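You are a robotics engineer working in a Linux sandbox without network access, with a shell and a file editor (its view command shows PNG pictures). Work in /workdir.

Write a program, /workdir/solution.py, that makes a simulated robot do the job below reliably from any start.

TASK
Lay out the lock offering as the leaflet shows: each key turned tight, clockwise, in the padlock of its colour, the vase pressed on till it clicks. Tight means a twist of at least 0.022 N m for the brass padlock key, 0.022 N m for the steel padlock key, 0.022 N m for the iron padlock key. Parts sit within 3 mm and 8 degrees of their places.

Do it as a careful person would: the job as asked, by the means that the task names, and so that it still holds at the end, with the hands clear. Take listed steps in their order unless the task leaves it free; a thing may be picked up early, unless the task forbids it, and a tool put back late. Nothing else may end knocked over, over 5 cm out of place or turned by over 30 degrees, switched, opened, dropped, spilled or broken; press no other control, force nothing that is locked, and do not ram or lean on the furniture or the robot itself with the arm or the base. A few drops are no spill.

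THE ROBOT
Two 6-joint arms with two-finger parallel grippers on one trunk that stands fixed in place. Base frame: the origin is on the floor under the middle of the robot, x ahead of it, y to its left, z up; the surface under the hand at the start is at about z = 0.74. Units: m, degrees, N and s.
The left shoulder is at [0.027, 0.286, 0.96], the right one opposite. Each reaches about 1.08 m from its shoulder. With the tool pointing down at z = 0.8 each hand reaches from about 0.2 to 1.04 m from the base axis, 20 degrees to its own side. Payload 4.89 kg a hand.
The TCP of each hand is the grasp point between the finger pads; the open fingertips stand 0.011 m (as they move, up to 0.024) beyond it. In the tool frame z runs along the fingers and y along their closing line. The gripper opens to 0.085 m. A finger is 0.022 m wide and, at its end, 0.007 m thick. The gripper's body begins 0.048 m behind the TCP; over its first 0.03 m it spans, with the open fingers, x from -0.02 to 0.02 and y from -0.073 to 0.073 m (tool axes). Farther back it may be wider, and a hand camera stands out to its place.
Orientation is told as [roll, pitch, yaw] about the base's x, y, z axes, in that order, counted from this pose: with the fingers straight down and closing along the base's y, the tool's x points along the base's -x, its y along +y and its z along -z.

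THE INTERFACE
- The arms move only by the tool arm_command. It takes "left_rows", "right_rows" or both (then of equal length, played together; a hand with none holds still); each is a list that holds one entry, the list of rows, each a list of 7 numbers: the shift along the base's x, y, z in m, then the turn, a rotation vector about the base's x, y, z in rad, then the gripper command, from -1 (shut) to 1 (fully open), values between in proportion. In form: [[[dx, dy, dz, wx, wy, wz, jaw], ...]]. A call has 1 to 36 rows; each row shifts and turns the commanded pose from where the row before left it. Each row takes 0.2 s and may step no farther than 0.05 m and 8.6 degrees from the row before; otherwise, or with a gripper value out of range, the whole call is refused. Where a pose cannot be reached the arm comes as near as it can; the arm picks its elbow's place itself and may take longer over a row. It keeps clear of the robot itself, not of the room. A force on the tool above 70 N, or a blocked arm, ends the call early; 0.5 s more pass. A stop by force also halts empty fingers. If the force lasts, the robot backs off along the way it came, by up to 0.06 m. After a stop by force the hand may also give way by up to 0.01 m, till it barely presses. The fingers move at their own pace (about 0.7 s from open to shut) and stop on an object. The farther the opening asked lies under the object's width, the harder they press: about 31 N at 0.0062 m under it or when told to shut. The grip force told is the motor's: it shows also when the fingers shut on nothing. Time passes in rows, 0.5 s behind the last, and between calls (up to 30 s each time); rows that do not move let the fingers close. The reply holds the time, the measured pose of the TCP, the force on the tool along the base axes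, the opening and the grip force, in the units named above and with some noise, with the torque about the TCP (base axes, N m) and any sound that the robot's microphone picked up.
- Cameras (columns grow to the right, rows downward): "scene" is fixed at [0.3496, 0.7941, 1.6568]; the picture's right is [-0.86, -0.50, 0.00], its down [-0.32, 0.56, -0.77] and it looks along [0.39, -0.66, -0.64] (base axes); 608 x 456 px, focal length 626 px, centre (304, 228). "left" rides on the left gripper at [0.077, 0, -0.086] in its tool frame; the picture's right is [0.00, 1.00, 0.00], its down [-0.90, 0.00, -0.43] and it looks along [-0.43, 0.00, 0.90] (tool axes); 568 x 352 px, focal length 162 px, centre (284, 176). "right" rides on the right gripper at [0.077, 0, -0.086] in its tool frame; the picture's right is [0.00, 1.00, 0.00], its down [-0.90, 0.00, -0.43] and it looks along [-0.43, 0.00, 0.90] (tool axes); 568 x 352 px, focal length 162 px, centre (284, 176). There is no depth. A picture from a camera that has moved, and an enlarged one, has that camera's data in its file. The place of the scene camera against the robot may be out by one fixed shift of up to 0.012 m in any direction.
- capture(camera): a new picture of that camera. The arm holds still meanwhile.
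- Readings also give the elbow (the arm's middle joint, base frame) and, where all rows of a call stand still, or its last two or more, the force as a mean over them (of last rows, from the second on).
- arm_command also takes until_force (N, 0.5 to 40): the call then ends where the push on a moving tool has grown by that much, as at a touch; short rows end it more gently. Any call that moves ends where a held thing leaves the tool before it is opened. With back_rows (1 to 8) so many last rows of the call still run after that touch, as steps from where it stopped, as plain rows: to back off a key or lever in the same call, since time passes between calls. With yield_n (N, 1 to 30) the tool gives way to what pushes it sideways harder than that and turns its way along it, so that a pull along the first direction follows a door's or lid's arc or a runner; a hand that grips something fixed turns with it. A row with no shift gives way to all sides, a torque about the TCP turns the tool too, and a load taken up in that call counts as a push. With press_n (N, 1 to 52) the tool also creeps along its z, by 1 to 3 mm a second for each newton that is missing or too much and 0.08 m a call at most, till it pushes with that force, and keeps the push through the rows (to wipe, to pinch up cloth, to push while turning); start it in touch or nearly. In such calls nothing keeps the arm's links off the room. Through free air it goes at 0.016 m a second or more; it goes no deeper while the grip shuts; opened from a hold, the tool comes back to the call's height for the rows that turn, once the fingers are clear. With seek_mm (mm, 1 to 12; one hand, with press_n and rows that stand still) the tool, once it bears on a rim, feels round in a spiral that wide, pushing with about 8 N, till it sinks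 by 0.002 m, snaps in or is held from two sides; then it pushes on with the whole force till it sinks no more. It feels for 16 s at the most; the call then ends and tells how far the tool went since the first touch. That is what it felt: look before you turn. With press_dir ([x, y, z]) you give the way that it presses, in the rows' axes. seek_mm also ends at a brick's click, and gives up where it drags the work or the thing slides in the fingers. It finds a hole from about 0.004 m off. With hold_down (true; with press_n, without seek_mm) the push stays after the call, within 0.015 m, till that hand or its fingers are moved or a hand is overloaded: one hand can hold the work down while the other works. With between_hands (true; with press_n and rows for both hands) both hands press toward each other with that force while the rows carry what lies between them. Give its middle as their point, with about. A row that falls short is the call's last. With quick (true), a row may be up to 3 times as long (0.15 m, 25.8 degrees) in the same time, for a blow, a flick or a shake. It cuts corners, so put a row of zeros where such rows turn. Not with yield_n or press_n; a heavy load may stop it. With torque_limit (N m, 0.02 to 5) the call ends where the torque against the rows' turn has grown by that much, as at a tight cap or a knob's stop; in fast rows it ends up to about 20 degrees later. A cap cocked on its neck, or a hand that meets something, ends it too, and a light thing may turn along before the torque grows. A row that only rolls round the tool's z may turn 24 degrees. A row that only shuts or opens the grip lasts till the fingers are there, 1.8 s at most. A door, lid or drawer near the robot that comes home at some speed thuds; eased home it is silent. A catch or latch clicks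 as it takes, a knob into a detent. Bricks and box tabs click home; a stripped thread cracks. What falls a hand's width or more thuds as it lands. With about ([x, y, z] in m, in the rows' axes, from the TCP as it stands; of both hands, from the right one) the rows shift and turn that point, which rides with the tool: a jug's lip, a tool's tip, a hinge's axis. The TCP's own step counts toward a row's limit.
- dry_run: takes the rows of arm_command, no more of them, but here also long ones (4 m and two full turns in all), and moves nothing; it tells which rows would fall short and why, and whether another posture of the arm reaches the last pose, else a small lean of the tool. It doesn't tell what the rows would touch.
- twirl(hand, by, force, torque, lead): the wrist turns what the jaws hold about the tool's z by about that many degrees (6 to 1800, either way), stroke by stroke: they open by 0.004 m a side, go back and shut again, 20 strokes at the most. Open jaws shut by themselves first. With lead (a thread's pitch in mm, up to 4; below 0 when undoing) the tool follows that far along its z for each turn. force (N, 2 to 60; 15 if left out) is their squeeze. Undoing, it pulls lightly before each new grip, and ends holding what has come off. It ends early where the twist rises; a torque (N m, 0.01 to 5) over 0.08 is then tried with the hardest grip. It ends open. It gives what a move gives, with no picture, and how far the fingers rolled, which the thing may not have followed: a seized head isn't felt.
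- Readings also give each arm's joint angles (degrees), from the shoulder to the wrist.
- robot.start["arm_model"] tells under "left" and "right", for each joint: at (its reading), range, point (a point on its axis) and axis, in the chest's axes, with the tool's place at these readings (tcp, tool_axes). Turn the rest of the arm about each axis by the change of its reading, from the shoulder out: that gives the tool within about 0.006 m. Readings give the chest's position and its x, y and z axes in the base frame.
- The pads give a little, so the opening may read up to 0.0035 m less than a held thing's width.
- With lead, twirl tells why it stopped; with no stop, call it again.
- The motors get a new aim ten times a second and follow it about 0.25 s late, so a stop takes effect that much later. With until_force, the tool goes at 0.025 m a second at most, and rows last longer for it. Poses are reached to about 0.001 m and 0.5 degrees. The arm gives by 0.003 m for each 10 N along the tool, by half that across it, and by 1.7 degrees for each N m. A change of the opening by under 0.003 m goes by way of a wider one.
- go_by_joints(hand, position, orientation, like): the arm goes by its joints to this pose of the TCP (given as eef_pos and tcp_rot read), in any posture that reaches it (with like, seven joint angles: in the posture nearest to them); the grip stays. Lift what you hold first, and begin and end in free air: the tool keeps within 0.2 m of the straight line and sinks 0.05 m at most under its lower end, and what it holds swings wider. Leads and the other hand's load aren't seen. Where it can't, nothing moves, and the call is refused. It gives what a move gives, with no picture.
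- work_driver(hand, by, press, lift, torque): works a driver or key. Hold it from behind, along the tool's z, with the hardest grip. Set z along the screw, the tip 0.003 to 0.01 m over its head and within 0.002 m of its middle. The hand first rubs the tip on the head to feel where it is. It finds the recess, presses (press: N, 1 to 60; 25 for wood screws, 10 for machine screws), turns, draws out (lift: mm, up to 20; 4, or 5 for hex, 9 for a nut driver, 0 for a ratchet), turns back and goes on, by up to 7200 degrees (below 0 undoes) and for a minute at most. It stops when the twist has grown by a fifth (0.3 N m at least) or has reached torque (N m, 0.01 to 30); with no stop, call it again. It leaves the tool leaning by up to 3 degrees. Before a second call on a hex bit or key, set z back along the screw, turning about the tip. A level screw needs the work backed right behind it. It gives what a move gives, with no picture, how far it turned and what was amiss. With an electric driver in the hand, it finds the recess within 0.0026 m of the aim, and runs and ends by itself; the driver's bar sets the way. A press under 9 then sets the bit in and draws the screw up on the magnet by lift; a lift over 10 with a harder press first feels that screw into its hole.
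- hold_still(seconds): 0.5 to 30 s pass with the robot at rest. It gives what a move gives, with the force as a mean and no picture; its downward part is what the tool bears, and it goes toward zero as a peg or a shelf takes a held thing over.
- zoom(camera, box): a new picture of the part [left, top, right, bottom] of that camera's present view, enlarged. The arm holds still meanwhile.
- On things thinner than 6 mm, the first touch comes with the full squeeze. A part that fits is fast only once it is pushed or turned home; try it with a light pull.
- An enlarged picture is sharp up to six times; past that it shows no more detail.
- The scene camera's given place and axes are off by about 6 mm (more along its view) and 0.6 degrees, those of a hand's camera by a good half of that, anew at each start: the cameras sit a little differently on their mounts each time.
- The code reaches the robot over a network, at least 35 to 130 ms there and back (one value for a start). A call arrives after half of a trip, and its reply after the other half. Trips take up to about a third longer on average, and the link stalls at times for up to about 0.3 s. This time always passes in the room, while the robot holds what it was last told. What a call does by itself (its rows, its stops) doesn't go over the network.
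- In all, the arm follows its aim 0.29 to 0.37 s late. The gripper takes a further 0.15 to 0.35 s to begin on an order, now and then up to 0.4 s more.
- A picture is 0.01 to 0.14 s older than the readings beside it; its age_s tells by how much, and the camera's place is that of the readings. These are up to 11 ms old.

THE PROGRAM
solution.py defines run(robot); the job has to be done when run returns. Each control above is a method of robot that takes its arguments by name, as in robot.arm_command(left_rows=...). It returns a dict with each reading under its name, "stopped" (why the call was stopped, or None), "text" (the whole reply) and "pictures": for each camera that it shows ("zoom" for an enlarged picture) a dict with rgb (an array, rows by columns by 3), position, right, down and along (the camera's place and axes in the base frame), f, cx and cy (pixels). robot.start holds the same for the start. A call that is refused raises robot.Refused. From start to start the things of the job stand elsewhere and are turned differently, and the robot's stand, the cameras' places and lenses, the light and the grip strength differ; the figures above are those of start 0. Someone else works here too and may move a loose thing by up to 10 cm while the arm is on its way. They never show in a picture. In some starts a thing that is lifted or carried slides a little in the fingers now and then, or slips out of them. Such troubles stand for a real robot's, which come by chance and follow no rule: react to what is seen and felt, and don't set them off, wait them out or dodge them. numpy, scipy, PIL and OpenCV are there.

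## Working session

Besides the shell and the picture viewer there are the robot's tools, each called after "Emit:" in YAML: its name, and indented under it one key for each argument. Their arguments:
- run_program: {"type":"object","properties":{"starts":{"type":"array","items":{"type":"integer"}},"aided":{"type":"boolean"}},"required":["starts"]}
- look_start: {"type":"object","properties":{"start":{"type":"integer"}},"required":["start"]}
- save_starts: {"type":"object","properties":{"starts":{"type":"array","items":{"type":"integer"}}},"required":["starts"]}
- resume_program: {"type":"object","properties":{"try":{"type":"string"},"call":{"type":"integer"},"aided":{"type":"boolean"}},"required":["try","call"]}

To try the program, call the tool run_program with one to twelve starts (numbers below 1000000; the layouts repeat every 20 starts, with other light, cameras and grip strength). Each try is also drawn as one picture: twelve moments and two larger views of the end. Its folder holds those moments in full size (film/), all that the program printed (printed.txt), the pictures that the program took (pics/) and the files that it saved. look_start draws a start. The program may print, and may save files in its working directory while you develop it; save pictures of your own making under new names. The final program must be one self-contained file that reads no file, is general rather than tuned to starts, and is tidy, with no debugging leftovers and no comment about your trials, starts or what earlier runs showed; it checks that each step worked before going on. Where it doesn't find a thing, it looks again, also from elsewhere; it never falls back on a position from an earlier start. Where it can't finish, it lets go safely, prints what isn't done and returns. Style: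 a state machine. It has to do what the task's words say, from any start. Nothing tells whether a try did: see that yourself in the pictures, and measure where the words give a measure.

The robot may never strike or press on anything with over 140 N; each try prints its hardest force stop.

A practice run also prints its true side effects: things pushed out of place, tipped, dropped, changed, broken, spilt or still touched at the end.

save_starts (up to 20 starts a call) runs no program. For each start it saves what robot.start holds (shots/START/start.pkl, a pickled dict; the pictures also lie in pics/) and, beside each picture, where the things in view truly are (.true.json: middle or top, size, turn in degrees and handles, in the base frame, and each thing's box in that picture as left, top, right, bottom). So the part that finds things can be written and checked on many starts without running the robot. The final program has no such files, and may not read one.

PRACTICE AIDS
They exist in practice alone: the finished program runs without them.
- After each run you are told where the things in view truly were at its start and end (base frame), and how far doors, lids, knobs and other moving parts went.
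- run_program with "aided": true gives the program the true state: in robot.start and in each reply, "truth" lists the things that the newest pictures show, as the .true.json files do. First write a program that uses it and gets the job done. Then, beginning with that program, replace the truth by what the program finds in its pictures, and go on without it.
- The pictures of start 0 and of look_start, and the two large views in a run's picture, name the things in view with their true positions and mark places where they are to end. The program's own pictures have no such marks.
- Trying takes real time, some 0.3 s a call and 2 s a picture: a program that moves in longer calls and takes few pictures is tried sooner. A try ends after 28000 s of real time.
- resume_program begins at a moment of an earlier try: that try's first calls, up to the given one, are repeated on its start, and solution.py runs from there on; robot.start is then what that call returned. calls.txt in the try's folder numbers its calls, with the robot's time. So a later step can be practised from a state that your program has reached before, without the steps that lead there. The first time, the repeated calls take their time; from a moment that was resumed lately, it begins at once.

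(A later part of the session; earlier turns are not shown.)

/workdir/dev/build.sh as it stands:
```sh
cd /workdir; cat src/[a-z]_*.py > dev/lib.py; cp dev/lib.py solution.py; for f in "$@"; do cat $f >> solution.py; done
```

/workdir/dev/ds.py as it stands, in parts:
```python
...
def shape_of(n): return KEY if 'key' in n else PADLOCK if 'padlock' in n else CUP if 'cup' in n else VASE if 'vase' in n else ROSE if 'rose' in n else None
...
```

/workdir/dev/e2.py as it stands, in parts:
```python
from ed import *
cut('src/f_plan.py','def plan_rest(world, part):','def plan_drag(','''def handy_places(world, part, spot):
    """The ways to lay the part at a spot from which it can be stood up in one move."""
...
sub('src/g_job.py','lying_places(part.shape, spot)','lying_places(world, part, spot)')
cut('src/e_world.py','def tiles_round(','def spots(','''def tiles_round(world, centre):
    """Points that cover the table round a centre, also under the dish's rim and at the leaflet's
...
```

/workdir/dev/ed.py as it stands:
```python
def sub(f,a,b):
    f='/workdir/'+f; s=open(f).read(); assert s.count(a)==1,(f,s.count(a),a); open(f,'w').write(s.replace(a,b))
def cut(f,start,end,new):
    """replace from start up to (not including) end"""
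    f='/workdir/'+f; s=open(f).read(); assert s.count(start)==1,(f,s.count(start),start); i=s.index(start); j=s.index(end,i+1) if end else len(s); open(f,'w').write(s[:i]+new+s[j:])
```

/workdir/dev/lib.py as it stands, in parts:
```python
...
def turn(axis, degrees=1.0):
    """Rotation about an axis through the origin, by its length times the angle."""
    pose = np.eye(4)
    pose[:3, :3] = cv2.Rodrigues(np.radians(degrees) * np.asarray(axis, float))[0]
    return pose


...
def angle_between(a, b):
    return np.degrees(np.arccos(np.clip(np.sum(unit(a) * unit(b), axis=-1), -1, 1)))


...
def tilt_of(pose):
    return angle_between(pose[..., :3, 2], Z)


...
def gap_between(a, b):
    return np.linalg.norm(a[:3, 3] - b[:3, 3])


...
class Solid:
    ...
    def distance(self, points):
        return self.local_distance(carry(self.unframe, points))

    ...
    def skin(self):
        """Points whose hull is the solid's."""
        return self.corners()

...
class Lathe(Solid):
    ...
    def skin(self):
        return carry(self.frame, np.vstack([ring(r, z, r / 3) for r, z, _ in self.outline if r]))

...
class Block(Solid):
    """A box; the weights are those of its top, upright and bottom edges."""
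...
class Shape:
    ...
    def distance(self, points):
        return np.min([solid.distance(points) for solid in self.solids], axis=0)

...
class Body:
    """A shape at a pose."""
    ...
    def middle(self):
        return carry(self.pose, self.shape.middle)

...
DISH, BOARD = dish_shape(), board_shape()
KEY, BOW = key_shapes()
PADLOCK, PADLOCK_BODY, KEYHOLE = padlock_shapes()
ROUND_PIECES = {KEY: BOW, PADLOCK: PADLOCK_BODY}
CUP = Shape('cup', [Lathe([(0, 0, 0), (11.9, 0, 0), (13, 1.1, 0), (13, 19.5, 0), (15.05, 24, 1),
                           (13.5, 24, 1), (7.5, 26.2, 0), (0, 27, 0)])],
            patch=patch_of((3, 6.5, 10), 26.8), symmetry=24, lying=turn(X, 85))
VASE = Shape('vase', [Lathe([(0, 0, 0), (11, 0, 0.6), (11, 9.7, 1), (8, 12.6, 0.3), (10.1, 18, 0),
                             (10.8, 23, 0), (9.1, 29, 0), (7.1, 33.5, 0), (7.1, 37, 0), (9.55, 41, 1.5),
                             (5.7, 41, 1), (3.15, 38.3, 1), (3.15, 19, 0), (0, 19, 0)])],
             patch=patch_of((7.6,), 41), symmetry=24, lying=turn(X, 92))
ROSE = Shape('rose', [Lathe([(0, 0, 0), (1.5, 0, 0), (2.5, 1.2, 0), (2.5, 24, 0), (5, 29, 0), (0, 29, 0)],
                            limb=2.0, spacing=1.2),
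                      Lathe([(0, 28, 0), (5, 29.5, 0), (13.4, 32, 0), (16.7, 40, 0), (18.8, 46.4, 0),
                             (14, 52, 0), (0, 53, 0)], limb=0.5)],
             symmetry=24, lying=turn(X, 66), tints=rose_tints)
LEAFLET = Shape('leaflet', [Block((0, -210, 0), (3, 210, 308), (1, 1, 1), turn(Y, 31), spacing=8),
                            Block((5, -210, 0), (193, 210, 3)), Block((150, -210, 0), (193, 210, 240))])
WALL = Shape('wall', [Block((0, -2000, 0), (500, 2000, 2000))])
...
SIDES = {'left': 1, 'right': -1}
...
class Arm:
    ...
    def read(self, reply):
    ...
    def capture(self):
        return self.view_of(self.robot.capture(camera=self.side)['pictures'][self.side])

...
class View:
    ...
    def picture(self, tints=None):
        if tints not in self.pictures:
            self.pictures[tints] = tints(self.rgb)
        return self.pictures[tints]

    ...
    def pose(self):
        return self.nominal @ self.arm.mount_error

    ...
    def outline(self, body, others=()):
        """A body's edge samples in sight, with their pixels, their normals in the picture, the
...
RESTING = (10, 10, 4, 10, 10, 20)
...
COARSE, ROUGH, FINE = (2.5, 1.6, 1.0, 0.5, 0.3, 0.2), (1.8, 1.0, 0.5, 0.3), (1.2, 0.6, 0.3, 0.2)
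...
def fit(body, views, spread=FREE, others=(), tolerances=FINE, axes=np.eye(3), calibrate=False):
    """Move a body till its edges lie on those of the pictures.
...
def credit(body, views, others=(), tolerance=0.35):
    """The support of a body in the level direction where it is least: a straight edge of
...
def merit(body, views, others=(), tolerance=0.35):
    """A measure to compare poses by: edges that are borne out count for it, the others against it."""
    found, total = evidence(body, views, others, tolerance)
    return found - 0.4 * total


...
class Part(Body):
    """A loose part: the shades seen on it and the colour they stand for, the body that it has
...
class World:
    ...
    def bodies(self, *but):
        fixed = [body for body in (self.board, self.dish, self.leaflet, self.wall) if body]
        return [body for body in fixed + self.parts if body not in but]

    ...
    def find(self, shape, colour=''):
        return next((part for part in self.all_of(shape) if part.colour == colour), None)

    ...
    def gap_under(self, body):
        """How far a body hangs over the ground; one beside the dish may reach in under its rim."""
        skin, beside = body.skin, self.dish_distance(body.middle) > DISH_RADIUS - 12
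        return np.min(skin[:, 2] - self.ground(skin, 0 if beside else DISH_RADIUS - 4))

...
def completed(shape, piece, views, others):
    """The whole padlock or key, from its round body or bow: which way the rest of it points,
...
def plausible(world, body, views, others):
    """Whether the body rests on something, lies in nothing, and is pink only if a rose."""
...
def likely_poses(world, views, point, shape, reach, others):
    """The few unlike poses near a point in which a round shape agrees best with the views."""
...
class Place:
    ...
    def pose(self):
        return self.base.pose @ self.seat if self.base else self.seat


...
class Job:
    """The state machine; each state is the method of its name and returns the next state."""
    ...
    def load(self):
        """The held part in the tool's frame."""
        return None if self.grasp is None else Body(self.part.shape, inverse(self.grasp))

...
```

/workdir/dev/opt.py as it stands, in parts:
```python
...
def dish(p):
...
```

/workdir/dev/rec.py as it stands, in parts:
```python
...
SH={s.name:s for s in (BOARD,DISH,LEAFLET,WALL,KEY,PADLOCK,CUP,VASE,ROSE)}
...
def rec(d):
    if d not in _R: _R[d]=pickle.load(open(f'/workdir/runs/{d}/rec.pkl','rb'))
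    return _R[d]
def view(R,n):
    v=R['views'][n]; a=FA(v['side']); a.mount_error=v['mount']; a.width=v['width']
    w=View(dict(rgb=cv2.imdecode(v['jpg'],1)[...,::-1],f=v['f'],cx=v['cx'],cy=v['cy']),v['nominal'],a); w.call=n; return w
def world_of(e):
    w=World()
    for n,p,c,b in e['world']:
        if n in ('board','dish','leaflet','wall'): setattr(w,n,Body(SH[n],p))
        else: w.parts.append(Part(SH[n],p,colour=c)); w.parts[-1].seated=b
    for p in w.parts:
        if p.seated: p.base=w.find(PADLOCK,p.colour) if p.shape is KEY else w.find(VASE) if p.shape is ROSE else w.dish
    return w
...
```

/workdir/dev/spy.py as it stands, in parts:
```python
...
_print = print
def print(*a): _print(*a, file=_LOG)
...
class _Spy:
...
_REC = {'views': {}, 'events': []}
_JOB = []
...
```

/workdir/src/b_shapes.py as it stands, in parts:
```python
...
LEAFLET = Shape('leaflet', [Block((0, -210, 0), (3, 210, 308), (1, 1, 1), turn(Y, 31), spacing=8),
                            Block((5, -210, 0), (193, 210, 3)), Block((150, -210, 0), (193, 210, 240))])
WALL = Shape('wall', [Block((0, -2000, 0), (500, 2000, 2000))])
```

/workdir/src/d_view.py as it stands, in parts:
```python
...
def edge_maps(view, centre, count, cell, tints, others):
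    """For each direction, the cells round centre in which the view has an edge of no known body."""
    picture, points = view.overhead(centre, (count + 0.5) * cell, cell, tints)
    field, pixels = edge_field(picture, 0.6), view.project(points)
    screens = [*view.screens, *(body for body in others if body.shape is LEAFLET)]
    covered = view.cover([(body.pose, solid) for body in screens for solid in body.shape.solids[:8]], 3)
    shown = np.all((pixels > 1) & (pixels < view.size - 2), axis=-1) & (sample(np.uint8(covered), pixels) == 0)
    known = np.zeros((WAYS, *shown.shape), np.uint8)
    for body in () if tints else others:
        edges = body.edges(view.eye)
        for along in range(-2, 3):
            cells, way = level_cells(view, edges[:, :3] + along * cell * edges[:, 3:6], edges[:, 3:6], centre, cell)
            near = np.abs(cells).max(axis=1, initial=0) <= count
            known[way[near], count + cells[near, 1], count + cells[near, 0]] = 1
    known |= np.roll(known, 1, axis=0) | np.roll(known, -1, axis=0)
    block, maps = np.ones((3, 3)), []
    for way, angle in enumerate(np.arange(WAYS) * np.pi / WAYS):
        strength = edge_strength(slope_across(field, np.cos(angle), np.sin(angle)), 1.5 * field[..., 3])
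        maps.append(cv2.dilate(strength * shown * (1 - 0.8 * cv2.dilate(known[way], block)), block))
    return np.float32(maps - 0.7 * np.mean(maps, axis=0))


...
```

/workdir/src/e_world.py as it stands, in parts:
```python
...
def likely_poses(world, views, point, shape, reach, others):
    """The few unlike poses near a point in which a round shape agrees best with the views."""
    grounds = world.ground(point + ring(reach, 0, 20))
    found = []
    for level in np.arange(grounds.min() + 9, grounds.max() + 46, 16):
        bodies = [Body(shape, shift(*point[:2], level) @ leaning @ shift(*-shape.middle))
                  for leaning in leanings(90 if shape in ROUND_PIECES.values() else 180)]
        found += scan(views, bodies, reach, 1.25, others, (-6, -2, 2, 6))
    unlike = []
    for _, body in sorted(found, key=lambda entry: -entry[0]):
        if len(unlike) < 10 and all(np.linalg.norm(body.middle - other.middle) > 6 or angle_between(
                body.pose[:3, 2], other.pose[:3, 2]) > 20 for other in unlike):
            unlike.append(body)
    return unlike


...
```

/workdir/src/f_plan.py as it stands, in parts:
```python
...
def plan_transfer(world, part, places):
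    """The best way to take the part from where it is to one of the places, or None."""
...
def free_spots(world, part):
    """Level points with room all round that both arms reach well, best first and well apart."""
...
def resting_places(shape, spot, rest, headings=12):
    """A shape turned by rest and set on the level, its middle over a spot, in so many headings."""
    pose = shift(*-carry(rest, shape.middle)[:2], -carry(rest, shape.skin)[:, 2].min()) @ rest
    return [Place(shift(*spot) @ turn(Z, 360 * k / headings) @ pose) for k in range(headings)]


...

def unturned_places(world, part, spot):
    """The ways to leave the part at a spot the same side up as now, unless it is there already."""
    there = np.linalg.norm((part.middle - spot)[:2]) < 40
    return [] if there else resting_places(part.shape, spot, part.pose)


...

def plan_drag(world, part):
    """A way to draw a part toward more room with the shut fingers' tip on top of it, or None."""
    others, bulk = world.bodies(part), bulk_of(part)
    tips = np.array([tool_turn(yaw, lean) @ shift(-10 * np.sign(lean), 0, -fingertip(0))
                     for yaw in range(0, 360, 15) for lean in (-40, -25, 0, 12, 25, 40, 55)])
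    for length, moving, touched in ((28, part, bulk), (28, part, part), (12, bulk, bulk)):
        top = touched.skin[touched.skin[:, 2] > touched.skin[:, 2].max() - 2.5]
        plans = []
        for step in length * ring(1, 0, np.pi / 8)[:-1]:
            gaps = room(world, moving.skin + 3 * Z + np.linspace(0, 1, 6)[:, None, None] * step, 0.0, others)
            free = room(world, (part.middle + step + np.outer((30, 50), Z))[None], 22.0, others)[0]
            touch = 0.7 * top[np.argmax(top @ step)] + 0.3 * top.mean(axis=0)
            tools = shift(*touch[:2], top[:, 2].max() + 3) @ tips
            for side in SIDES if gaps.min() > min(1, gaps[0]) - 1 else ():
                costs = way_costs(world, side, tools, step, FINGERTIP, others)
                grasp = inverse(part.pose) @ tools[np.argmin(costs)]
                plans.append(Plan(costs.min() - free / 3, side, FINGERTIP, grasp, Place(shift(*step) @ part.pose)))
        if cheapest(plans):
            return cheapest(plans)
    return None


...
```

```bash
cd /workdir/dev; export OMP_NUM_THREADS=1; (timeout 280 python3 t10.py rose 180 6; timeout 250 python3 t10.py padlock 180 6) 2>&1 | cut -c1-220
```

```text
rose 180 [  18. -152.   26.] R153: l1.9*(42,6,0,35.6)0/0>180 l1.9*(42,6,0,35.6)0/0>180 l1.9*(42,6,0,35.6)0/0>180 l1.9*(42,6,0,35.6)0/0>180 143s
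rose 180 [-35. 297.  17.] R299: l1.9*(42,6,0,35.6)0/0>180 l1.9*(42,6,0,35.6)0/0>180 l1.9*(42,6,0,35.6)0/0>180 l1.9*(42,6,0,35.6)0/0>180 150s
padlock 180 [  18. -152.   10.] R153: l12.0*(3.5,4,0,40)23/68>90 l6.3*(13,4.5,0,40)60/30>0 l0.0(13,4.5,0,40)0/0>0 15s
padlock 180 [-35. 297.   0.] R299: l10.1*(3.5,4,0,40)45/45>90 r6.4*(13,4.5,0,40)60/30>0 l0.0(13,4.5,0,40)0/0>0 14s
padlock 180 [-211.   66.    0.] R221: l10.1*(3.5,4,0,40)45/45>90 r6.6*(13,4.5,0,40)53/38>0 l0.0(13,4.5,0,40)0/0>0 16s
padlock 180 [-214. -174.    1.] R276: r10.1*(3.5,4,0,40)45/45>90 l6.8*(13,4.5,0,40)53/38>0 l0.0(13,4.5,0,40)0/0>0 14s
padlock 180 [-216.   71.    1.] R227: l5.8*(3.5,4,0,40)0/0>180 l10.1*(3.5,4,0,40)45/45>90 l6.1*(13,4.5,0,40)53/38>0 l0.0(13,4.5,0,40)0/0>0 41s
padlock 180 [ 88. 203.   9.] R222: l10.1*(3.5,4,0,40)45/45>90 r6.5*(13,4.5,0,40)53/38>0 l0.0(13,4.5,0,40)0/0>0 16s
```

```bash
cd /workdir/dev; cat > e3.py <<'EOF'
from ed import *
cut('src/f_plan.py','def unturned_places(','def plan_drag(','''def level_places(world, part, spot):
    """The ways to leave a part that is upside down level at a spot, to settle on its side."""
    return resting_places(part.shape, spot, turn(X, 90)) if tilt_of(part.pose) > 135 else []


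def plan_rest(world, part):
    """A move to a free spot that makes the part easier to place: stood up there if that can be
    done, else laid there so that it can be stood up next, else just brought there."""
    spots = free_spots(world, part)
    choices = (places(world, part, spot) for places in (upright_places, handy_places, level_places)
               for spot in spots)
    unturned = [resting_places(part.shape, spot, part.pose) for spot in spots[:1]
                if np.linalg.norm((part.middle - spot)[:2]) > 40]
    plans = (plan_transfer(world, part, places) for places in itertools.chain(choices, unturned) if places)
    return next(filter(None, plans), None)


''')
EOF
python3 e3.py; cd ..; sh dev/build.sh; cd dev;export OMP_NUM_THREADS=1; (timeout 250 python3 t10.py rose 180 4; timeout 150 python3 t10.py cup 180 4;  timeout 150 python3 t10.py vase 180 4) 2>&1 | cut -c1-220
```

```text
rose 180 [  18. -152.   26.] R153: l7.3*(38,4,0,35.6)45/45>90 r6.2(43,12,0,35.6)60/30>0 37s
rose 180 [-35. 297.  17.] R299: l7.3*(38,4,0,35.6)45/45>90 l6.2(43,12,0,35.6)60/30>0 36s
rose 180 [-211.   66.   17.] R221: l7.3*(38,4,0,35.6)45/45>90 l6.2(43,12,0,35.6)60/30>0 38s
rose 180 [-214. -174.   17.] R276: l7.3*(38,4,0,35.6)45/45>90 l6.2(43,12,0,35.6)60/30>0 37s
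cup 180 [  18. -152.   13.] R153: l10.9*(8,4,0,27)53/43>85 l6.4*(23,4,0,29.6)40/45>0 l0.0(23,12,0,29.6)0/0>0 13s
cup 180 [-35. 297.   4.] R299: l10.9*(8,4,0,27)53/43>85 l6.4*(23,4,0,29.6)40/45>0 r0.0(23,12,0,29.6)0/0>0 13s
cup 180 [-211.   66.    4.] R221: l10.9*(8,4,0,27)53/43>85 l6.3*(23,7,0,29.6)33/53>0 l0.0(23,12,0,29.6)0/0>0 16s
cup 180 [-214. -174.    4.] R276: l10.9*(8,4,0,27)53/43>85 l6.3*(23,7,0,29.6)33/53>0 l0.0(23,12,0,29.6)0/0>0 15s
vase 180 [  18. -152.   21.] R153: l6.8*(23,4,5,21)45/43>92 r7.2*(23,4,5,21)47/45>0 l0.0(23,8,0,21)0/0>0 19s
vase 180 [-35. 297.  12.] R299: l6.8*(23,4,5,21)45/43>92 l7.5*(23,4,5,21)47/45>0 l0.0(23,8,0,21)0/0>0 18s
vase 180 [-211.   66.   12.] R221: l6.8*(23,4,5,21)45/43>92 r7.2*(23,4,5,21)47/45>0 l0.0(23,8,0,21)0/0>0 20s
vase 180 [-214. -174.   12.] R276: l6.8*(23,4,5,21)45/43>92 r7.2*(23,4,5,21)47/45>0 l0.0(23,8,0,21)0/0>0 21s
```

```bash
cd /workdir/dev; cat > mkresume.py <<'EOF'
# mkresume.py RUN CALL: writes resume.py (append after spy.py) with the world as it was known at that call
from rec import *
d,call=sys.argv[1],int(sys.argv[2]); R=rec(d)
e=[e for e in R['events'] if e['views'][-1]<=call][-1]
mounts={v['side']:v['mount'].tolist() for n,v in sorted(R['views'].items()) if n<=call}
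world=[(n,p.tolist(),c,b) for n,p,c,b in e['world']]
open('resume.py','w').write(f'''
_WORLD,_MOUNTS={world!r},{mounts!r}
def run(robot):
    spy=_Spy(robot); start=dict(robot.hold_still(seconds=0.5)); start['pictures']={{s:robot.capture(camera=s)['pictures'][s] for s in SIDES}}; spy.start=start
    job=Job(spy); _JOB.append(job); w=job.world; SH={{s.name:s for s in (BOARD,DISH,LEAFLET,WALL,KEY,PADLOCK,CUP,VASE,ROSE)}}
    for n,p,c,b in _WORLD:
        if n in ('board','dish','leaflet','wall'): setattr(w,n,Body(SH[n],np.array(p)))
        else:
            w.parts.append(Part(SH[n],np.array(p),colour=c)); w.parts[-1].seated=b
            w.parts[-1].shades=[{{'brass':(150,110,30),'steel':(120,110,100),'iron':(45,42,40),'kumkum':(200,55,60),'turmeric':(200,116,30),'rice':(200,158,90)}}.get(c,(0,0,0))]*3
    for p in w.parts:
        if p.seated: p.base=w.find(PADLOCK,p.colour) if p.shape is KEY else w.find(VASE) if p.shape is ROSE else w.dish; p.fast=p.shape in (KEY,VASE); p.turned=185.*(p.shape is KEY)
    for s in SIDES: job.arms[s].mount_error=np.array(_MOUNTS[s])
    job.calibrated=True; job.arm=min(job.arms.values(),key=lambda a:gap_between(a.pose,w.dish.pose))
    try: job.run()
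    finally:
        print(f'calls {{spy.n}} t {{spy.t:.0f}}'); _REC['truth']=_T; _pickle.dump(_REC,open('rec.pkl','wb'))
        _print(*[l for l in open('log.txt').read().splitlines() if l.startswith(('Not done','The lock','calls'))])
''')
print([(n,c,b) for n,p,c,b in e['world']])
EOF
python3 mkresume.py 027_start146 566; cd ..; sed -n 560,570p runs/027_start146/calls.txt | cut -c1-150; grep -n "^== .* #5[4-7]" runs/027_start146/log.txt; sh dev/build.sh dev/spy.py dev/resume.py
```

```text
[('board', '', False), ('dish', '', False), ('leaflet', '', False), ('wall', '', False), ('key', 'steel', True), ('key', 'brass', True), ('key', 'iron', True), ('vase', '', True), ('rose', '', False), ('padlock', 'steel', True), ('padlock', 'brass', True), ('padlock', 'iron', True), ('cup', 'turmeric', True), ('cup', 'rice', True), ('cup', 'kumkum', True)]
560 1011.4 s arm_command
561 1011.5 s zoom
562 1018.6 s arm_command
563 1018.7 s zoom
564 1023.0 s arm_command
565 1023.2 s zoom
566 1026.2 s arm_command
567 1026.3 s zoom
568 1031.7 s arm_command
569 1031.8 s capture
570 1034.5 s arm_command
271:== bring #541 t=979 vase
275:== put #544 t=982 vase
279:== verify #551 t=996 vase
284:== prepare #555 t=1002 rose
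286:== pick #555 t=1002 rose
289:== recover #557 t=1005 rose
290:== verify #557 t=1005 rose
295:== survey #567 t=1026 rose
```

Emit:
resume_program:
  try: "027_start146"
  call: 555
  aided: true

```text
start 146: the program ran to its end; ended at 1561 s after 258 calls; force stops 0; side effects: none; picture: runs/028_start146/film.png
truly, at the start (base frame, m): copper lock dish middle [0.835, -0.035, 0.769], turned -90.0 degrees; brass padlock middle [0.733, 0.172, 0.758], turned 99.0 degrees; steel padlock middle [0.813, 0.146, 0.758], turned 110.0 degrees; iron padlock middle [0.788, 0.247, 0.754], turned 7.0 degrees; kumkum cup middle [0.762, -0.295, 0.763], turned -157.0 degrees; turmeric cup middle [0.656, -0.23, 0.754], turned -153.0 degrees; rice cup middle [0.744, -0.357, 0.754], turned -141.0 degrees; pink rose middle [1.011, -0.307, 0.766], turned -23.0 degrees; brass padlock key middle [0.927, -0.23, 0.775], turned -90.0 degrees; steel padlock key middle [0.927, -0.275, 0.775], turned -90.0 degrees; iron padlock key middle [0.927, -0.185, 0.775], turned -90.0 degrees; brass bud vase middle [0.891, -0.256, 0.769], turned 101.0 degrees; blue felt board middle [0.835, -0.035, 0.754], turned -90.0 degrees
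truly, at the end (base frame, m): copper lock dish middle [0.834, -0.035, 0.769], turned -90.0 degrees; brass padlock middle [0.891, -0.034, 0.776], turned 0.0 degrees; steel padlock middle [0.805, 0.014, 0.776], turned 120.0 degrees; iron padlock middle [0.806, -0.084, 0.776], turned -118.0 degrees; kumkum cup middle [0.865, 0.02, 0.781], turned 126.0 degrees; turmeric cup middle [0.866, -0.089, 0.781], turned -153.0 degrees; rice cup middle [0.771, -0.035, 0.781], turned -140.0 degrees; pink rose middle [0.835, -0.034, 0.817], turned 161.0 degrees; brass padlock key middle [0.881, -0.034, 0.795], turned -179.0 degrees; steel padlock key middle [0.81, 0.006, 0.795], turned 120.0 degrees; iron padlock key middle [0.81, -0.076, 0.795], turned 62.0 degrees; brass bud vase middle [0.834, -0.035, 0.792], turned 100.0 degrees
The lock offering is laid out. calls 255 t 1561
```

```bash
cd /workdir; python3 dev/story.py 028_start146 | cut -c1-400; grep -E "TRUTH|load|stop=" runs/028_start146/log.txt | cut -c1-170
```

```text
SURVEY 
#14 rose: [r 0.8 43,12,0.0,35.6 L15 ->t0.7] !pick: it is not where it was . . LOST V (1011.2,-306.7,740.0) y0.0 t0.0 err [ 27.2 -65.7 -0.5] [ 116.0 t175] SURVEY . . . . . . . . . . . . . . . . . . . . . . . . . . . . . . SURVEY r0.49 
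#186 rose: [r 6.8 38,4,0.0,35.6 L39 ->t90.0] V (564.8,21.6,750.9) y-0.3 t80.8 err [-0.3 -0.6 1.1] [ 177.0 t79] 
#216 rose: [l 5.4 42,6,0.0,35.6 L58 ->t0.8] V (834.2,-34.7,789.5) y-4.2 t0.5 err [-0.7 -0.9 -1. ] [ 161.0 t0] 
The lock offering is laid out.
   load 0.80 d [ 0.7  0.4 -0.9] rot [ 0.5 -3.1 -0.4] err [-0.1 -0.2 -0.9] [pink rose yaw -180.0 tilt 90]
   load 0.83 d [ 6.4 -0.2 -4.1] rot [ -0.4 -13.4   0.1] err [-0.  -0.5  0.7] [pink rose yaw 179.0 tilt 88]
   load 0.77 d [-1.7 -0.7  1.6] rot [ 1.2 -2.  -0.5] err [-0.8 -1.4  1.9] [pink rose yaw 165.0 tilt 2]
   load 0.78 d [ 0.1 -0.2 -0.1] rot [ 0.1  0.8 -0.1] err [-0.1 -1.   0.9] [pink rose yaw 161.0 tilt 0]
   #241 stop=stopped in row 22 (left hand): the force on the tool changed by as much as  heard=None F=[0.5, -0.4, -0.2] M=[-0.01, -0.01, 0.0] z=0.8503 w=0.0356
```

```bash
cd /workdir; grep -E "recognise|== s" runs/028_start146/log.txt | cut -c1-70 | paste - - | head -24; ls runs/028_start146/pics | head -30 | tr '\n' ' '
```

```text
== survey #0 t=0 	== search #14 t=1030 
   recognise [1011. -307.  767.] None 0.00	   recognise [1011. -307.  767.] None 0.00
== survey #26 t=1053 rose	== search #44 t=1087 rose
   recognise [ 975. -240.  760.] None 0.00	   recognise [479. -42. 760.] None 0.00
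   recognise [1011. -307.  752.] None 0.00	   recognise [ 975. -249.  750.] None 0.00
   recognise [1011. -377.  752.] None 0.00	   recognise [ 941. -307.  752.] None 0.00
   recognise [ 941. -237.  777.] None 0.00	   recognise [ 941. -377.  752.] None 0.00
   recognise [ 889. -129.  754.] None 0.00	   recognise [941. -97. 761.] None 0.00
   recognise [929. -89. 754.] None 0.00	   recognise [ 975. -179.  750.] None 0.00
   recognise [1011. -447.  752.] None 0.00	   recognise [ 871. -307.  752.] None 0.00
   recognise [ 835. -143.  754.] None 0.00	   recognise [871. -97. 779.] None 0.00
   recognise [ 941. -447.  752.] None 0.00	   recognise [ 871. -377.  752.] None 0.00
   recognise [ 941. -167.  777.] None 0.00	   recognise [ 871. -237.  761.] None 0.00
   recognise [943. -35. 755.] None 0.00	   recognise [941. -27. 801.] None 0.00
   recognise [ 780. -129.  754.] None 0.00	   recognise [801. -97. 779.] None 0.00
   recognise [ 871. -167.  761.] None 0.00	   recognise [ 871. -447.  752.] None 0.00
   recognise [ 976. -109.  751.] None 0.00	   recognise [ 801. -307.  752.] None 0.00
   recognise [1011. -517.  752.] None 0.00	   recognise [871. -27. 779.] None 0.00
== survey #164 t=1355 	== search #182 t=1388 
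   recognise [ 983. -254.  760.] rose 0.49	
607_zoom.json 607_zoom.png 609_left.json 609_left.png 610_right.json 610_right.png 612_right.json 612_right.png 614_right.json 614_right.png 618_left.json 618_left.png 620_left.json 620_left.png 623_zoom.json 623_zoom.png 625_zoom.json 625_zoom.png 627_zoom.json 627_zoom.png 629_zoom.json 629_zoom.png 631_zoom.json 631_zoom.png 633_zoom.json 633_zoom.png 635_zoom.json 635_zoom.png 637_zoom.json 637_zoom.png 
```

```bash
cd /workdir/dev; cat > r8.py <<'EOF'
# why does recognise fail: r8.py RUN k (k-th recognise event) shape
from rec import *
d,k,sh=sys.argv[1],int(sys.argv[2]),SH[sys.argv[3]]; R=rec(d)
e=[e for e in R['events'] if e['kind']=='recognise'][k]; w=world_of(e); vs=[view(R,n) for n in e['views']]; others=w.bodies()
print(e['point'],[(n,t['centre'],t['tilt']) for n,t in e['truth'].items() if shape_of(n) is sh])
gs=likely_poses(w,vs,e['point'],ROUND_PIECES.get(sh,sh),32,others)
fs=[fit(g,vs,RESTING,others,ROUGH) for g in gs]
for g,f in sorted(zip(gs,fs),key=lambda a:-merit(a[1],vs,others)):
    b=completed(sh,f,vs,others)
    print(g.middle.round(),round(tilt_of(g.pose)),'->',b.middle.round(1),round(tilt_of(b.pose)),f'merit {merit(b,vs,others):.0f} credit {credit(b,vs,others):.2f}',plausible(w,b,vs,others),[round(float(o.distance(b.skin).min()),1) for o in others[:4]],round(w.gap_under(b),1))
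best=completed(sh,max(fs,key=lambda f:merit(f,vs,others)),vs,others); ims=[]
for v in vs:
    im=v.rgb[...,::-1].clip(0,255).astype(np.uint8).copy()
    for b,c in [(best,(0,255,0))]+[(o,(0,255,255)) for o in others[:3]]:
        for p in v.outline(b,[])[2]: cv2.circle(im,tuple(np.rint(p).astype(int)),1,c,-1)
    ims.append(np.hstack([im,(v.picture(rose_tints)*4).clip(0,255).astype(np.uint8)[...,::-1]]))
cv2.imwrite('../v/m1.png',np.vstack(ims))
EOF
OMP_NUM_THREADS=1 python3 r8.py 028_start146 2 rose
```

```text
[ 974.85816824 -240.26168503  760.        ] [('pink rose', [0.984, -0.241, 0.767], 175)]
[ 989. -243.  743.] 30 -> [ 992.5 -240.   733.5] 35 merit 9 credit 0.37 False [3.5, 112.3, 4.1, 212.3] -29.1
[ 971. -263.  751.] 60 -> [ 967.8 -258.7  746.4] 63 merit -3 credit 0.03 False [-3.4, 120.5, 18.4, 228.6] -16.2
[ 965. -259.  755.] 60 -> [ 964.3 -255.6  754.4] 59 merit -7 credit 0.03 False [-4.0, 110.7, 25.2, 232.8] -9.8
[ 965. -227.  751.] 75 -> [ 968.  -224.2  749. ] 88 merit -9 credit 0.19 False [-4.2, 85.3, 10.1, 225.0] -17.8
[ 957. -240.  751.] 75 -> [ 959.4 -242.1  749.2] 72 merit -9 credit 0.01 False [-6.5, 88.8, 28.2, 246.1] -25.2
[ 969. -259.  747.] 90 -> [ 971.2 -259.2  739.9] 87 merit -16 credit 0.07 False [-2.2, 113.4, 3.8, 221.8] -26.5
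[ 961. -232.  751.] 75 -> [ 956.5 -236.5  748.8] 67 merit -19 credit 0.06 False [-8.0, 90.6, 24.1, 241.5] -26.5
[ 957. -239.  755.] 75 -> [ 957.  -237.8  754.1] 74 merit -23 credit 0.08 False [-8.0, 89.0, 23.5, 239.7] -23.6
[ 964. -234.  771.] 15 -> [ 963.4 -234.3  773. ] 14 merit -35 credit 0.04 False [-1.2, 78.3, 40.1, 234.7] -2.1
[ 992. -262.  755.] 60 -> [ 991.6 -262.5  751.7] 63 merit -39 credit 0.05 False [5.0, 122.3, -1.1, 198.9] -1.9
```

View /workdir/v/m1.png

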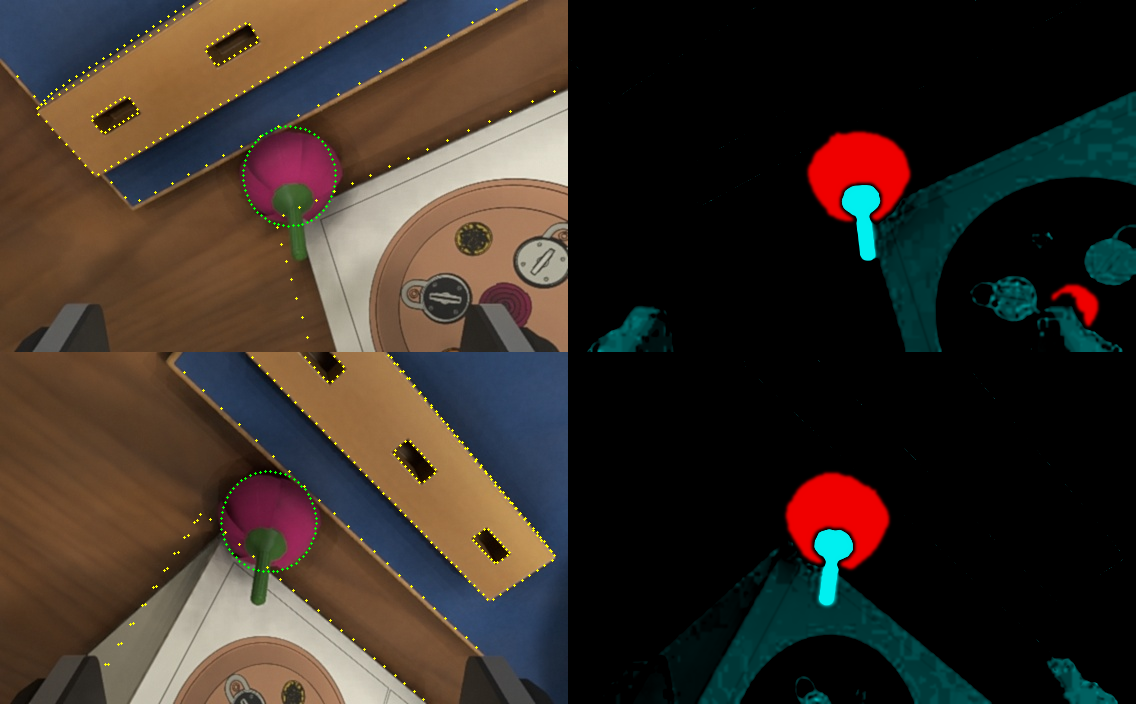

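```bash
cd /workdir/dev; cat > e4.py <<'EOF'
from ed import *
sub('src/e_world.py','''        if len(unlike) < 10 and all(np.linalg.norm(body.middle - other.middle) > 6 or angle_between(
                body.pose[:3, 2], other.pose[:3, 2]) > 20 for other in unlike):
''','''        if len(unlike) < 10 and body.skin[:, 2].min() > grounds.min() - 5 and all(
                np.linalg.norm(body.middle - other.middle) > 6
                or angle_between(body.pose[:3, 2], other.pose[:3, 2]) > 20 for other in unlike):
''')
EOF
python3 e4.py; cd ..; sh dev/build.sh; cd dev; export OMP_NUM_THREADS=1; python3 r8.py 028_start146 2 rose;  python3 r8.py 028_start146 5 rose | head -4; cat r3.py | head -30; cat t6.py | head -40
```

```text
[ 974.85816824 -240.26168503  760.        ] [('pink rose', [0.984, -0.241, 0.767], 175)]
[ 971. -263.  751.] 60 -> [ 967.8 -258.7  746.4] 63 merit -3 credit 0.03 False [-3.4, 120.5, 18.4, 228.6] -16.2
[ 965. -259.  755.] 60 -> [ 964.3 -255.6  754.4] 59 merit -7 credit 0.03 False [-4.0, 110.7, 25.2, 232.8] -9.8
[ 965. -227.  751.] 75 -> [ 968.  -224.2  749. ] 88 merit -9 credit 0.19 False [-4.2, 85.3, 10.1, 225.0] -17.8
[ 957. -240.  751.] 75 -> [ 959.4 -242.1  749.2] 72 merit -9 credit 0.01 False [-6.5, 88.8, 28.2, 246.1] -25.2
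[ 962. -229.  751.] 75 -> [ 961.  -232.7  749.8] 74 merit -13 credit 0.02 False [-4.3, 83.7, 27.6, 241.7] -11.7
[ 961. -232.  751.] 75 -> [ 956.5 -236.5  748.8] 67 merit -19 credit 0.06 False [-8.0, 90.6, 24.1, 241.5] -26.5
[ 957. -239.  755.] 75 -> [ 957.  -237.8  754.1] 74 merit -23 credit 0.08 False [-8.0, 89.0, 23.5, 239.7] -23.6
[ 966. -260.  751.] 75 -> [ 965.9 -257.1  749.1] 83 merit -27 credit 0.11 False [-4.3, 103.5, 10.7, 227.2] -26.7
[ 964. -234.  771.] 15 -> [ 963.4 -234.3  773. ] 14 merit -35 credit 0.04 False [-1.2, 78.3, 40.1, 234.7] -2.1
[ 992. -262.  755.] 60 -> [ 991.6 -262.5  751.7] 63 merit -39 credit 0.05 False [5.0, 122.3, -1.1, 198.9] -1.9
[ 974.8803057  -248.52371701  749.67374968] [('pink rose', [0.984, -0.241, 0.767], 175)]
[ 965. -259.  755.] 60 -> [ 963.5 -254.5  754.9] 58 merit -10 credit 0.04 False [-4.2, 109.1, 26.5, 234.1] -9.6
[ 959. -244.  751.] 75 -> [ 960.5 -238.6  746.6] 67 merit -15 credit 0.03 False [-6.2, 97.6, 24.0, 241.2] -25.9
[ 965. -226.  751.] 75 -> [ 972.3 -220.6  746.4] 79 merit -18 credit 0.12 False [-4.0, 86.0, 4.2, 220.9] -17.0
# run recognise on the cases of r2.py
from rec import *
import time
from multiprocessing import Pool
def job(c):
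    d,i,n,k=c; R=rec(d); e=R['events'][i]; w=world_of(e); t=e['truth'][n]; sh=shape_of(n); c=1e3*np.array(t['centre']); vs=[view(R,x) for x in e['views']]
    but=[p for p in w.parts if p.shape is sh and min(np.linalg.norm(centre(p)-1e3*np.array(u['centre'])) for m,u in e['truth'].items() if shape_of(m) is sh)>6]
    t0=time.time(); b,s=recognise(w,vs,e['point'],[sh],45,but); dt=time.time()-t0
    if b: n2=min((m for m in e['truth'] if shape_of(m) is sh),key=lambda m:np.linalg.norm(centre(b)-1e3*np.array(e['truth'][m]['centre']))); t=e['truth'][n2]; c=1e3*np.array(t['centre'])
    err=np.linalg.norm(centre(b)-c) if b else 99; ok=err<3 and abs(tilt_of(b.pose)-t['tilt'])<8
    return ok,f"{'ok ' if ok else 'BAD'} {d[4:]}:{i} {n} s {s:.2f} err {err:.1f} tilt {tilt_of(b.pose) if b else 0:.0f}/{t['tilt']} R{w.dish_distance(c):.0f} {dt:.0f}s",b and b.pose,s
if __name__=='__main__':
    C=[c for c in pickle.load(open('cases.pkl','rb')) if len(sys.argv)<2 or sys.argv[1] in c[2]]
    O=Pool(2).map(job,C,4); pickle.dump((C,O),open('found.pkl','wb'))
    for o in O:
        if not o[0] or o[3]<.52: print(o[1])
    print(len(O),sum(o[0] for o in O),np.sort([o[3] for o in O if o[0]]).round(2))
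from ds import *
import time
from multiprocessing import Pool
cv2.setNumThreads(1)
def job(s):
    V,T,arms,D=load(s); w=mkworld(V,T,D); out=[]; ims=[]; rng=np.random.default_rng(s)
    for n,t in T.items():
        sh=shape_of(n)
        if sh in (None,KEY) or (s==4 and sh is ROSE): continue
        c=1e3*np.array(t['centre']); vs=[v for v in V if v.tag==n]
        t0=time.time(); p=c+np.r_[rng.normal(0,6,2),0]
        res={k.name:recognise(w,vs,p,[k]) for k in (PADLOCK,CUP,VASE,ROSE)}
        b,sc=max(res.values(),key=lambda r:r[1])
        second=sorted((r[1],k) for k,r in res.items())[-2]
        if b is None: out.append((False,0,0,f'{s} {n} NONE',n,[],0,s)); continue
        err=np.linalg.norm((b.middle-c)[:2]); ok=b.shape is sh and err<2 and abs(tilt_of(b.pose)-t['tilt'])<3
        part=Part(b.shape,b.pose)
        part.note_colour(vs,w.bodies())
        line=f"{s} {n} -> {b.shape.name} {sc:.2f} (2nd {second[1]} {second[0]:.2f}) err {err:.1f} tilt {tilt_of(b.pose):.0f}/{t['tilt']} gap {w.gap_under(b):.1f} kh {support(Body(KEYHOLE,b.pose),vs,(),.5):.2f} t {time.time()-t0:.1f} {len(vs)}"
        out.append((ok,sc,second[0],line,n,part.shades,tilt_of(b.pose),s))
        if not ok or sc-second[0]<.15 or sc<.55: ims+=[draw(v,[b],.7,crop=340,txt=f"{s} {n[:8]} {b.shape.name} {sc:.2f}") for v in vs]
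    return out,ims
R=Pool(2).map(job,STARTS if len(sys.argv)<2 else list(map(int,sys.argv[1:])))
O=[o for r in R for o in r[0]]; ims=[i for r in R for i in r[1]]
pickle.dump(O,open('/tmp/O.pkl','wb'))
for o in O:
    if not o[0] or o[1]-o[2]<.15 or o[1]<.55: print('OK ' if o[0] else 'BAD',o[3])
print(len(O),sum(o[0] for o in O),np.percentile([o[1] for o in O if o[0]],[0,10,50,90]).round(2),np.percentile([o[2] for o in O if o[0]],[10,50,90,100]).round(2))
if ims: mont(ims[:40],8,1)
```

```bash
cd /workdir/dev; cat > e5.py <<'EOF'
from ed import *
sub('src/d_view.py','''    screens = [*view.screens, *(body for body in others if body.shape is LEAFLET)]
''','''    others = () if tints else others
    screens = [*view.screens, *(body for body in others if body.shape is LEAFLET)]
''')
sub('src/d_view.py','''    for body in () if tints else others:
''','''    for body in others:
''')
sub('src/b_shapes.py','''                            Block((5, -210, 0), (193, 210, 3)), Block((150, -210, 0), (193, 210, 240))])
''','''                            Block((0, -210, 18), (30, 210, 290), frame=turn(Y, 31)),
                            Block((5, -210, 0), (193, 210, 3)), Block((150, -210, 0), (193, 210, 240))])
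''')
EOF
python3 e5.py; cd ..; sh dev/build.sh; cd dev; export OMP_NUM_THREADS=1; python3 r8.py 028_start146 2 rose|head -5;  python3 r8.py 028_start146 5 rose | head -4; cat r2.py
```

```text
[ 974.85816824 -240.26168503  760.        ] [('pink rose', [0.984, -0.241, 0.767], 175)]
[ 980. -242.  775.] 165 -> [ 984.2 -241.1  767.5] 174 merit 64 credit 0.48 True [1.8, 103.9, 4.0, 218.6] 0.7
[ 984. -243.  767.] 165 -> [ 984.3 -241.   767.3] 174 merit 63 credit 0.48 True [1.7, 103.8, 3.8, 218.5] 0.5
[ 957. -240.  751.] 75 -> [ 959.4 -242.1  749.2] 72 merit -9 credit 0.01 False [-6.5, 88.8, 28.2, 246.1] -25.2
[ 961. -232.  751.] 75 -> [ 956.5 -236.5  748.8] 67 merit -19 credit 0.06 False [-8.0, 90.6, 24.1, 241.5] -26.5
[ 974.8803057  -248.52371701  749.67374968] [('pink rose', [0.984, -0.241, 0.767], 175)]
[ 984. -242.  767.] 165 -> [ 984.2 -241.1  767.4] 174 merit 70 credit 0.57 True [1.7, 103.8, 3.9, 218.5] 0.7
[ 980. -245.  775.] 180 -> [ 984.1 -241.   767.6] 174 merit 70 credit 0.56 True [1.8, 103.8, 4.0, 218.5] 0.9
[ 984. -241.  767.] 150 -> [ 988.1 -241.2  764.7] 158 merit -12 credit 0.28 False [3.3, 108.3, 3.8, 219.5] -4.1
# pick the best centred events for each fallen part -> cases.pkl, and a montage
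from rec import *
import os
cases=[]
for d in sorted(os.path.basename(x) for p in sys.argv[1].split(',') for x in glob.glob('/workdir/runs/'+p)):
    R=rec(d); S={}
    for i,e in enumerate(R['events']):
        if e['kind']!='recognise' or e['views'][0]<85 or len(e['views'])<2: continue
        w=world_of(e)
        for n,t in unknown(e,w).items():
            c=1e3*np.array(t['centre']); key=(n,tuple(np.round(c/12)))
            off=np.abs(c-e['point'])[:2].max()
            if shape_of(n).name in e['shapes'] and off<34: S.setdefault(key,[]).append((off,i))
    for (n,_),l in S.items():
        seen=[]
        for off,i in sorted(l):
            p=R['events'][i]['point']
            if all(np.linalg.norm((p-q)[:2])>15 for q in seen) and len(seen)<2: seen.append(p); cases.append((d,i,n,len(seen)))
pickle.dump(cases,open('cases.pkl','wb')); print(len(cases))
ims=[]
for d,i,n,k in cases:
    if k>1 or sys.argv[2] not in n: continue
    R=rec(d); e=R['events'][i]; t=e['truth'][n]; c=1e3*np.array(t['centre'])
    for vn in e['views'][:2]:
        v=view(R,vn); s=v.pixel_size(c); half=42/s; p=v.project(c)
        M=np.array([[100/half,0,100-p[0]*100/half],[0,100/half,100-p[1]*100/half]])
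        im=cv2.warpAffine(v.rgb[...,::-1],M,(200,200),flags=cv2.INTER_CUBIC).clip(0,255).astype(np.uint8)
        cv2.putText(im,f"{d[9:]}:{i} t{t['tilt']}",(2,12),0,.45,(0,255,255),1); ims.append(im)
while len(ims)%8: ims.append(ims[0]*0)
cv2.imwrite('/workdir/v/m.png',np.vstack([np.hstack(ims[i:i+8]) for i in range(0,len(ims),8)]))
```

```bash
cd /workdir/dev; export OMP_NUM_THREADS=1; python3 -c "
import pickle; C,O=pickle.load(open('found.pkl','rb')); print(len(O),sum(o[0] for o in O)); [print(o[1]) for o in O if not o[0]]"; time timeout 560 python3 r3.py | grep -E "BAD|^[0-9]" | cut -c1-150
```

```text
70 55
BAD start15:199 steel padlock key s 0.14 err 30.2 tilt 32/90 R31 2s
BAD start15:269 steel padlock key s 0.00 err 99.0 tilt 0/90 R31 2s
BAD start15:324 brass padlock key s 0.01 err 55.9 tilt 93/102 R224 2s
BAD start15:265 brass padlock key s 0.00 err 99.0 tilt 0/102 R224 2s
BAD start15:225 iron padlock key s 0.00 err 55.2 tilt 105/102 R224 2s
BAD start15:300 iron padlock key s 0.00 err 44.2 tilt 79/102 R224 2s
BAD start15:308 iron padlock key s 0.13 err 26.2 tilt 45/94 R119 2s
BAD start17:176 steel padlock key s 0.00 err 99.0 tilt 0/36 R88 2s
BAD start17:330 iron padlock key s 0.39 err 4.7 tilt 58/55 R90 2s
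BAD start18:216 iron padlock key s 0.01 err 64.8 tilt 13/94 R108 2s
BAD start18:391 steel padlock key s 0.39 err 3.3 tilt 94/88 R15 2s
BAD start18:356 steel padlock key s 0.36 err 3.0 tilt 94/88 R15 2s
BAD start5:160 iron padlock key s 0.07 err 53.4 tilt 108/94 R119 2s
BAD start9:173 steel padlock key s 0.11 err 9.2 tilt 66/81 R43 2s
BAD start9:304 brass padlock key s 0.21 err 15.1 tilt 23/80 R222 2s
BAD start15:199 steel padlock key s 0.14 err 30.2 tilt 32/90 R31 2s
BAD start15:269 steel padlock key s 0.16 err 30.7 tilt 29/90 R31 2s
BAD start15:324 brass padlock key s 0.01 err 55.9 tilt 93/102 R224 2s
BAD start15:265 brass padlock key s 0.00 err 99.0 tilt 0/102 R224 2s
BAD start15:225 iron padlock key s 0.00 err 55.2 tilt 105/102 R224 2s
BAD start15:300 iron padlock key s 0.00 err 44.2 tilt 79/102 R224 2s
BAD start15:308 iron padlock key s 0.13 err 26.2 tilt 45/94 R119 2s
BAD start17:176 steel padlock key s 0.00 err 99.0 tilt 0/36 R88 2s
BAD start17:330 iron padlock key s 0.39 err 4.7 tilt 58/55 R90 2s
BAD start18:216 iron padlock key s 0.01 err 64.8 tilt 13/94 R108 2s
BAD start18:391 steel padlock key s 0.39 err 3.3 tilt 94/88 R15 2s
BAD start18:356 steel padlock key s 0.36 err 3.0 tilt 94/88 R15 2s
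BAD start5:160 iron padlock key s 0.07 err 53.4 tilt 108/94 R119 2s
BAD start9:173 steel padlock key s 0.11 err 9.2 tilt 66/81 R43 2s
BAD start9:304 brass padlock key s 0.21 err 15.1 tilt 23/80 R222 2s
70 55 [0.25 0.28 0.33 0.36 0.36 0.36 0.38 0.38 0.39 0.39 0.39 0.4  0.4  0.41
real	1m20.552s
user	2m34.065s
sys	0m0.788s
```

```bash
cd /workdir; cat > dev/lint.py <<'EOF'
import ast,re,collections
s=open('/workdir/dev/lib.py').read(); t=ast.parse(s)
names=collections.Counter(re.findall(r'[A-Za-z_]\w*',s))
for n in ast.walk(t):
    ids=[]
    if isinstance(n,(ast.FunctionDef,ast.ClassDef)): ids=[n.name]
    elif isinstance(n,ast.Name) and isinstance(n.ctx,ast.Store): ids=[n.id]
    elif isinstance(n,ast.Attribute) and isinstance(n.ctx,ast.Store): ids=[n.attr]
    elif isinstance(n,ast.alias): ids=[n.asname or n.name]
    for i in ids:
        if names[i]<2: print('unused',i,getattr(n,'lineno',''))
    if isinstance(n,ast.FunctionDef):
        used={m.id for m in ast.walk(n) if isinstance(m,ast.Name) and isinstance(m.ctx,ast.Load)}
        for a in [a.arg for a in n.args.args]+[m.id for m in ast.walk(n) if isinstance(m,ast.Name) and isinstance(m.ctx,ast.Store)]:
            if a not in used and a not in('_','self'): print('unused local',n.name,a)
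L=s.splitlines(); print(len(L),'lines; >110:',sum(len(l)>110 for l in L),'>120:',[i+1 for i,l in enumerate(L) if len(l)>120])
for m in re.finditer(r'\n\n\n\n+',s): print('blank',s[:m.start()].count('\n')+1)
for i,l in enumerate(L):
    if l.startswith('# ----') and (L[i-1] or L[i-2]) : print('header spacing',i+1)
EOF
python3 dev/lint.py; awk 'length>110{print FILENAME":"FNR": "length}' src/*.py | tr '\n' ' '
```

```text
unused local lying_places world
unused local level_places world
unused local local_edges eye
unused survey 1785
unused verify 1878
unused choose 1941
unused prepare 2004
unused pick 2048
unused drag 2059
unused bring 2070
unused tighten 2126
unused straighten 2156
unused recover 2169
unused review 2198
unused finish 2218
2226 lines; >110: 17 >120: []
header spacing 18
src/c_arm.py:122: 111 src/d_view.py:205: 111 src/d_view.py:261: 111 src/d_view.py:266: 116 src/e_world.py:225: 111 src/e_world.py:255: 114 src/f_plan.py:27: 118 src/f_plan.py:170: 111 src/f_plan.py:294: 115 src/f_plan.py:324: 112 src/g_job.py:170: 112 src/g_job.py:198: 116 src/g_job.py:277: 113 src/g_job.py:339: 111 src/g_job.py:468: 116 src/g_job.py:476: 112 src/g_job.py:654: 114 
```

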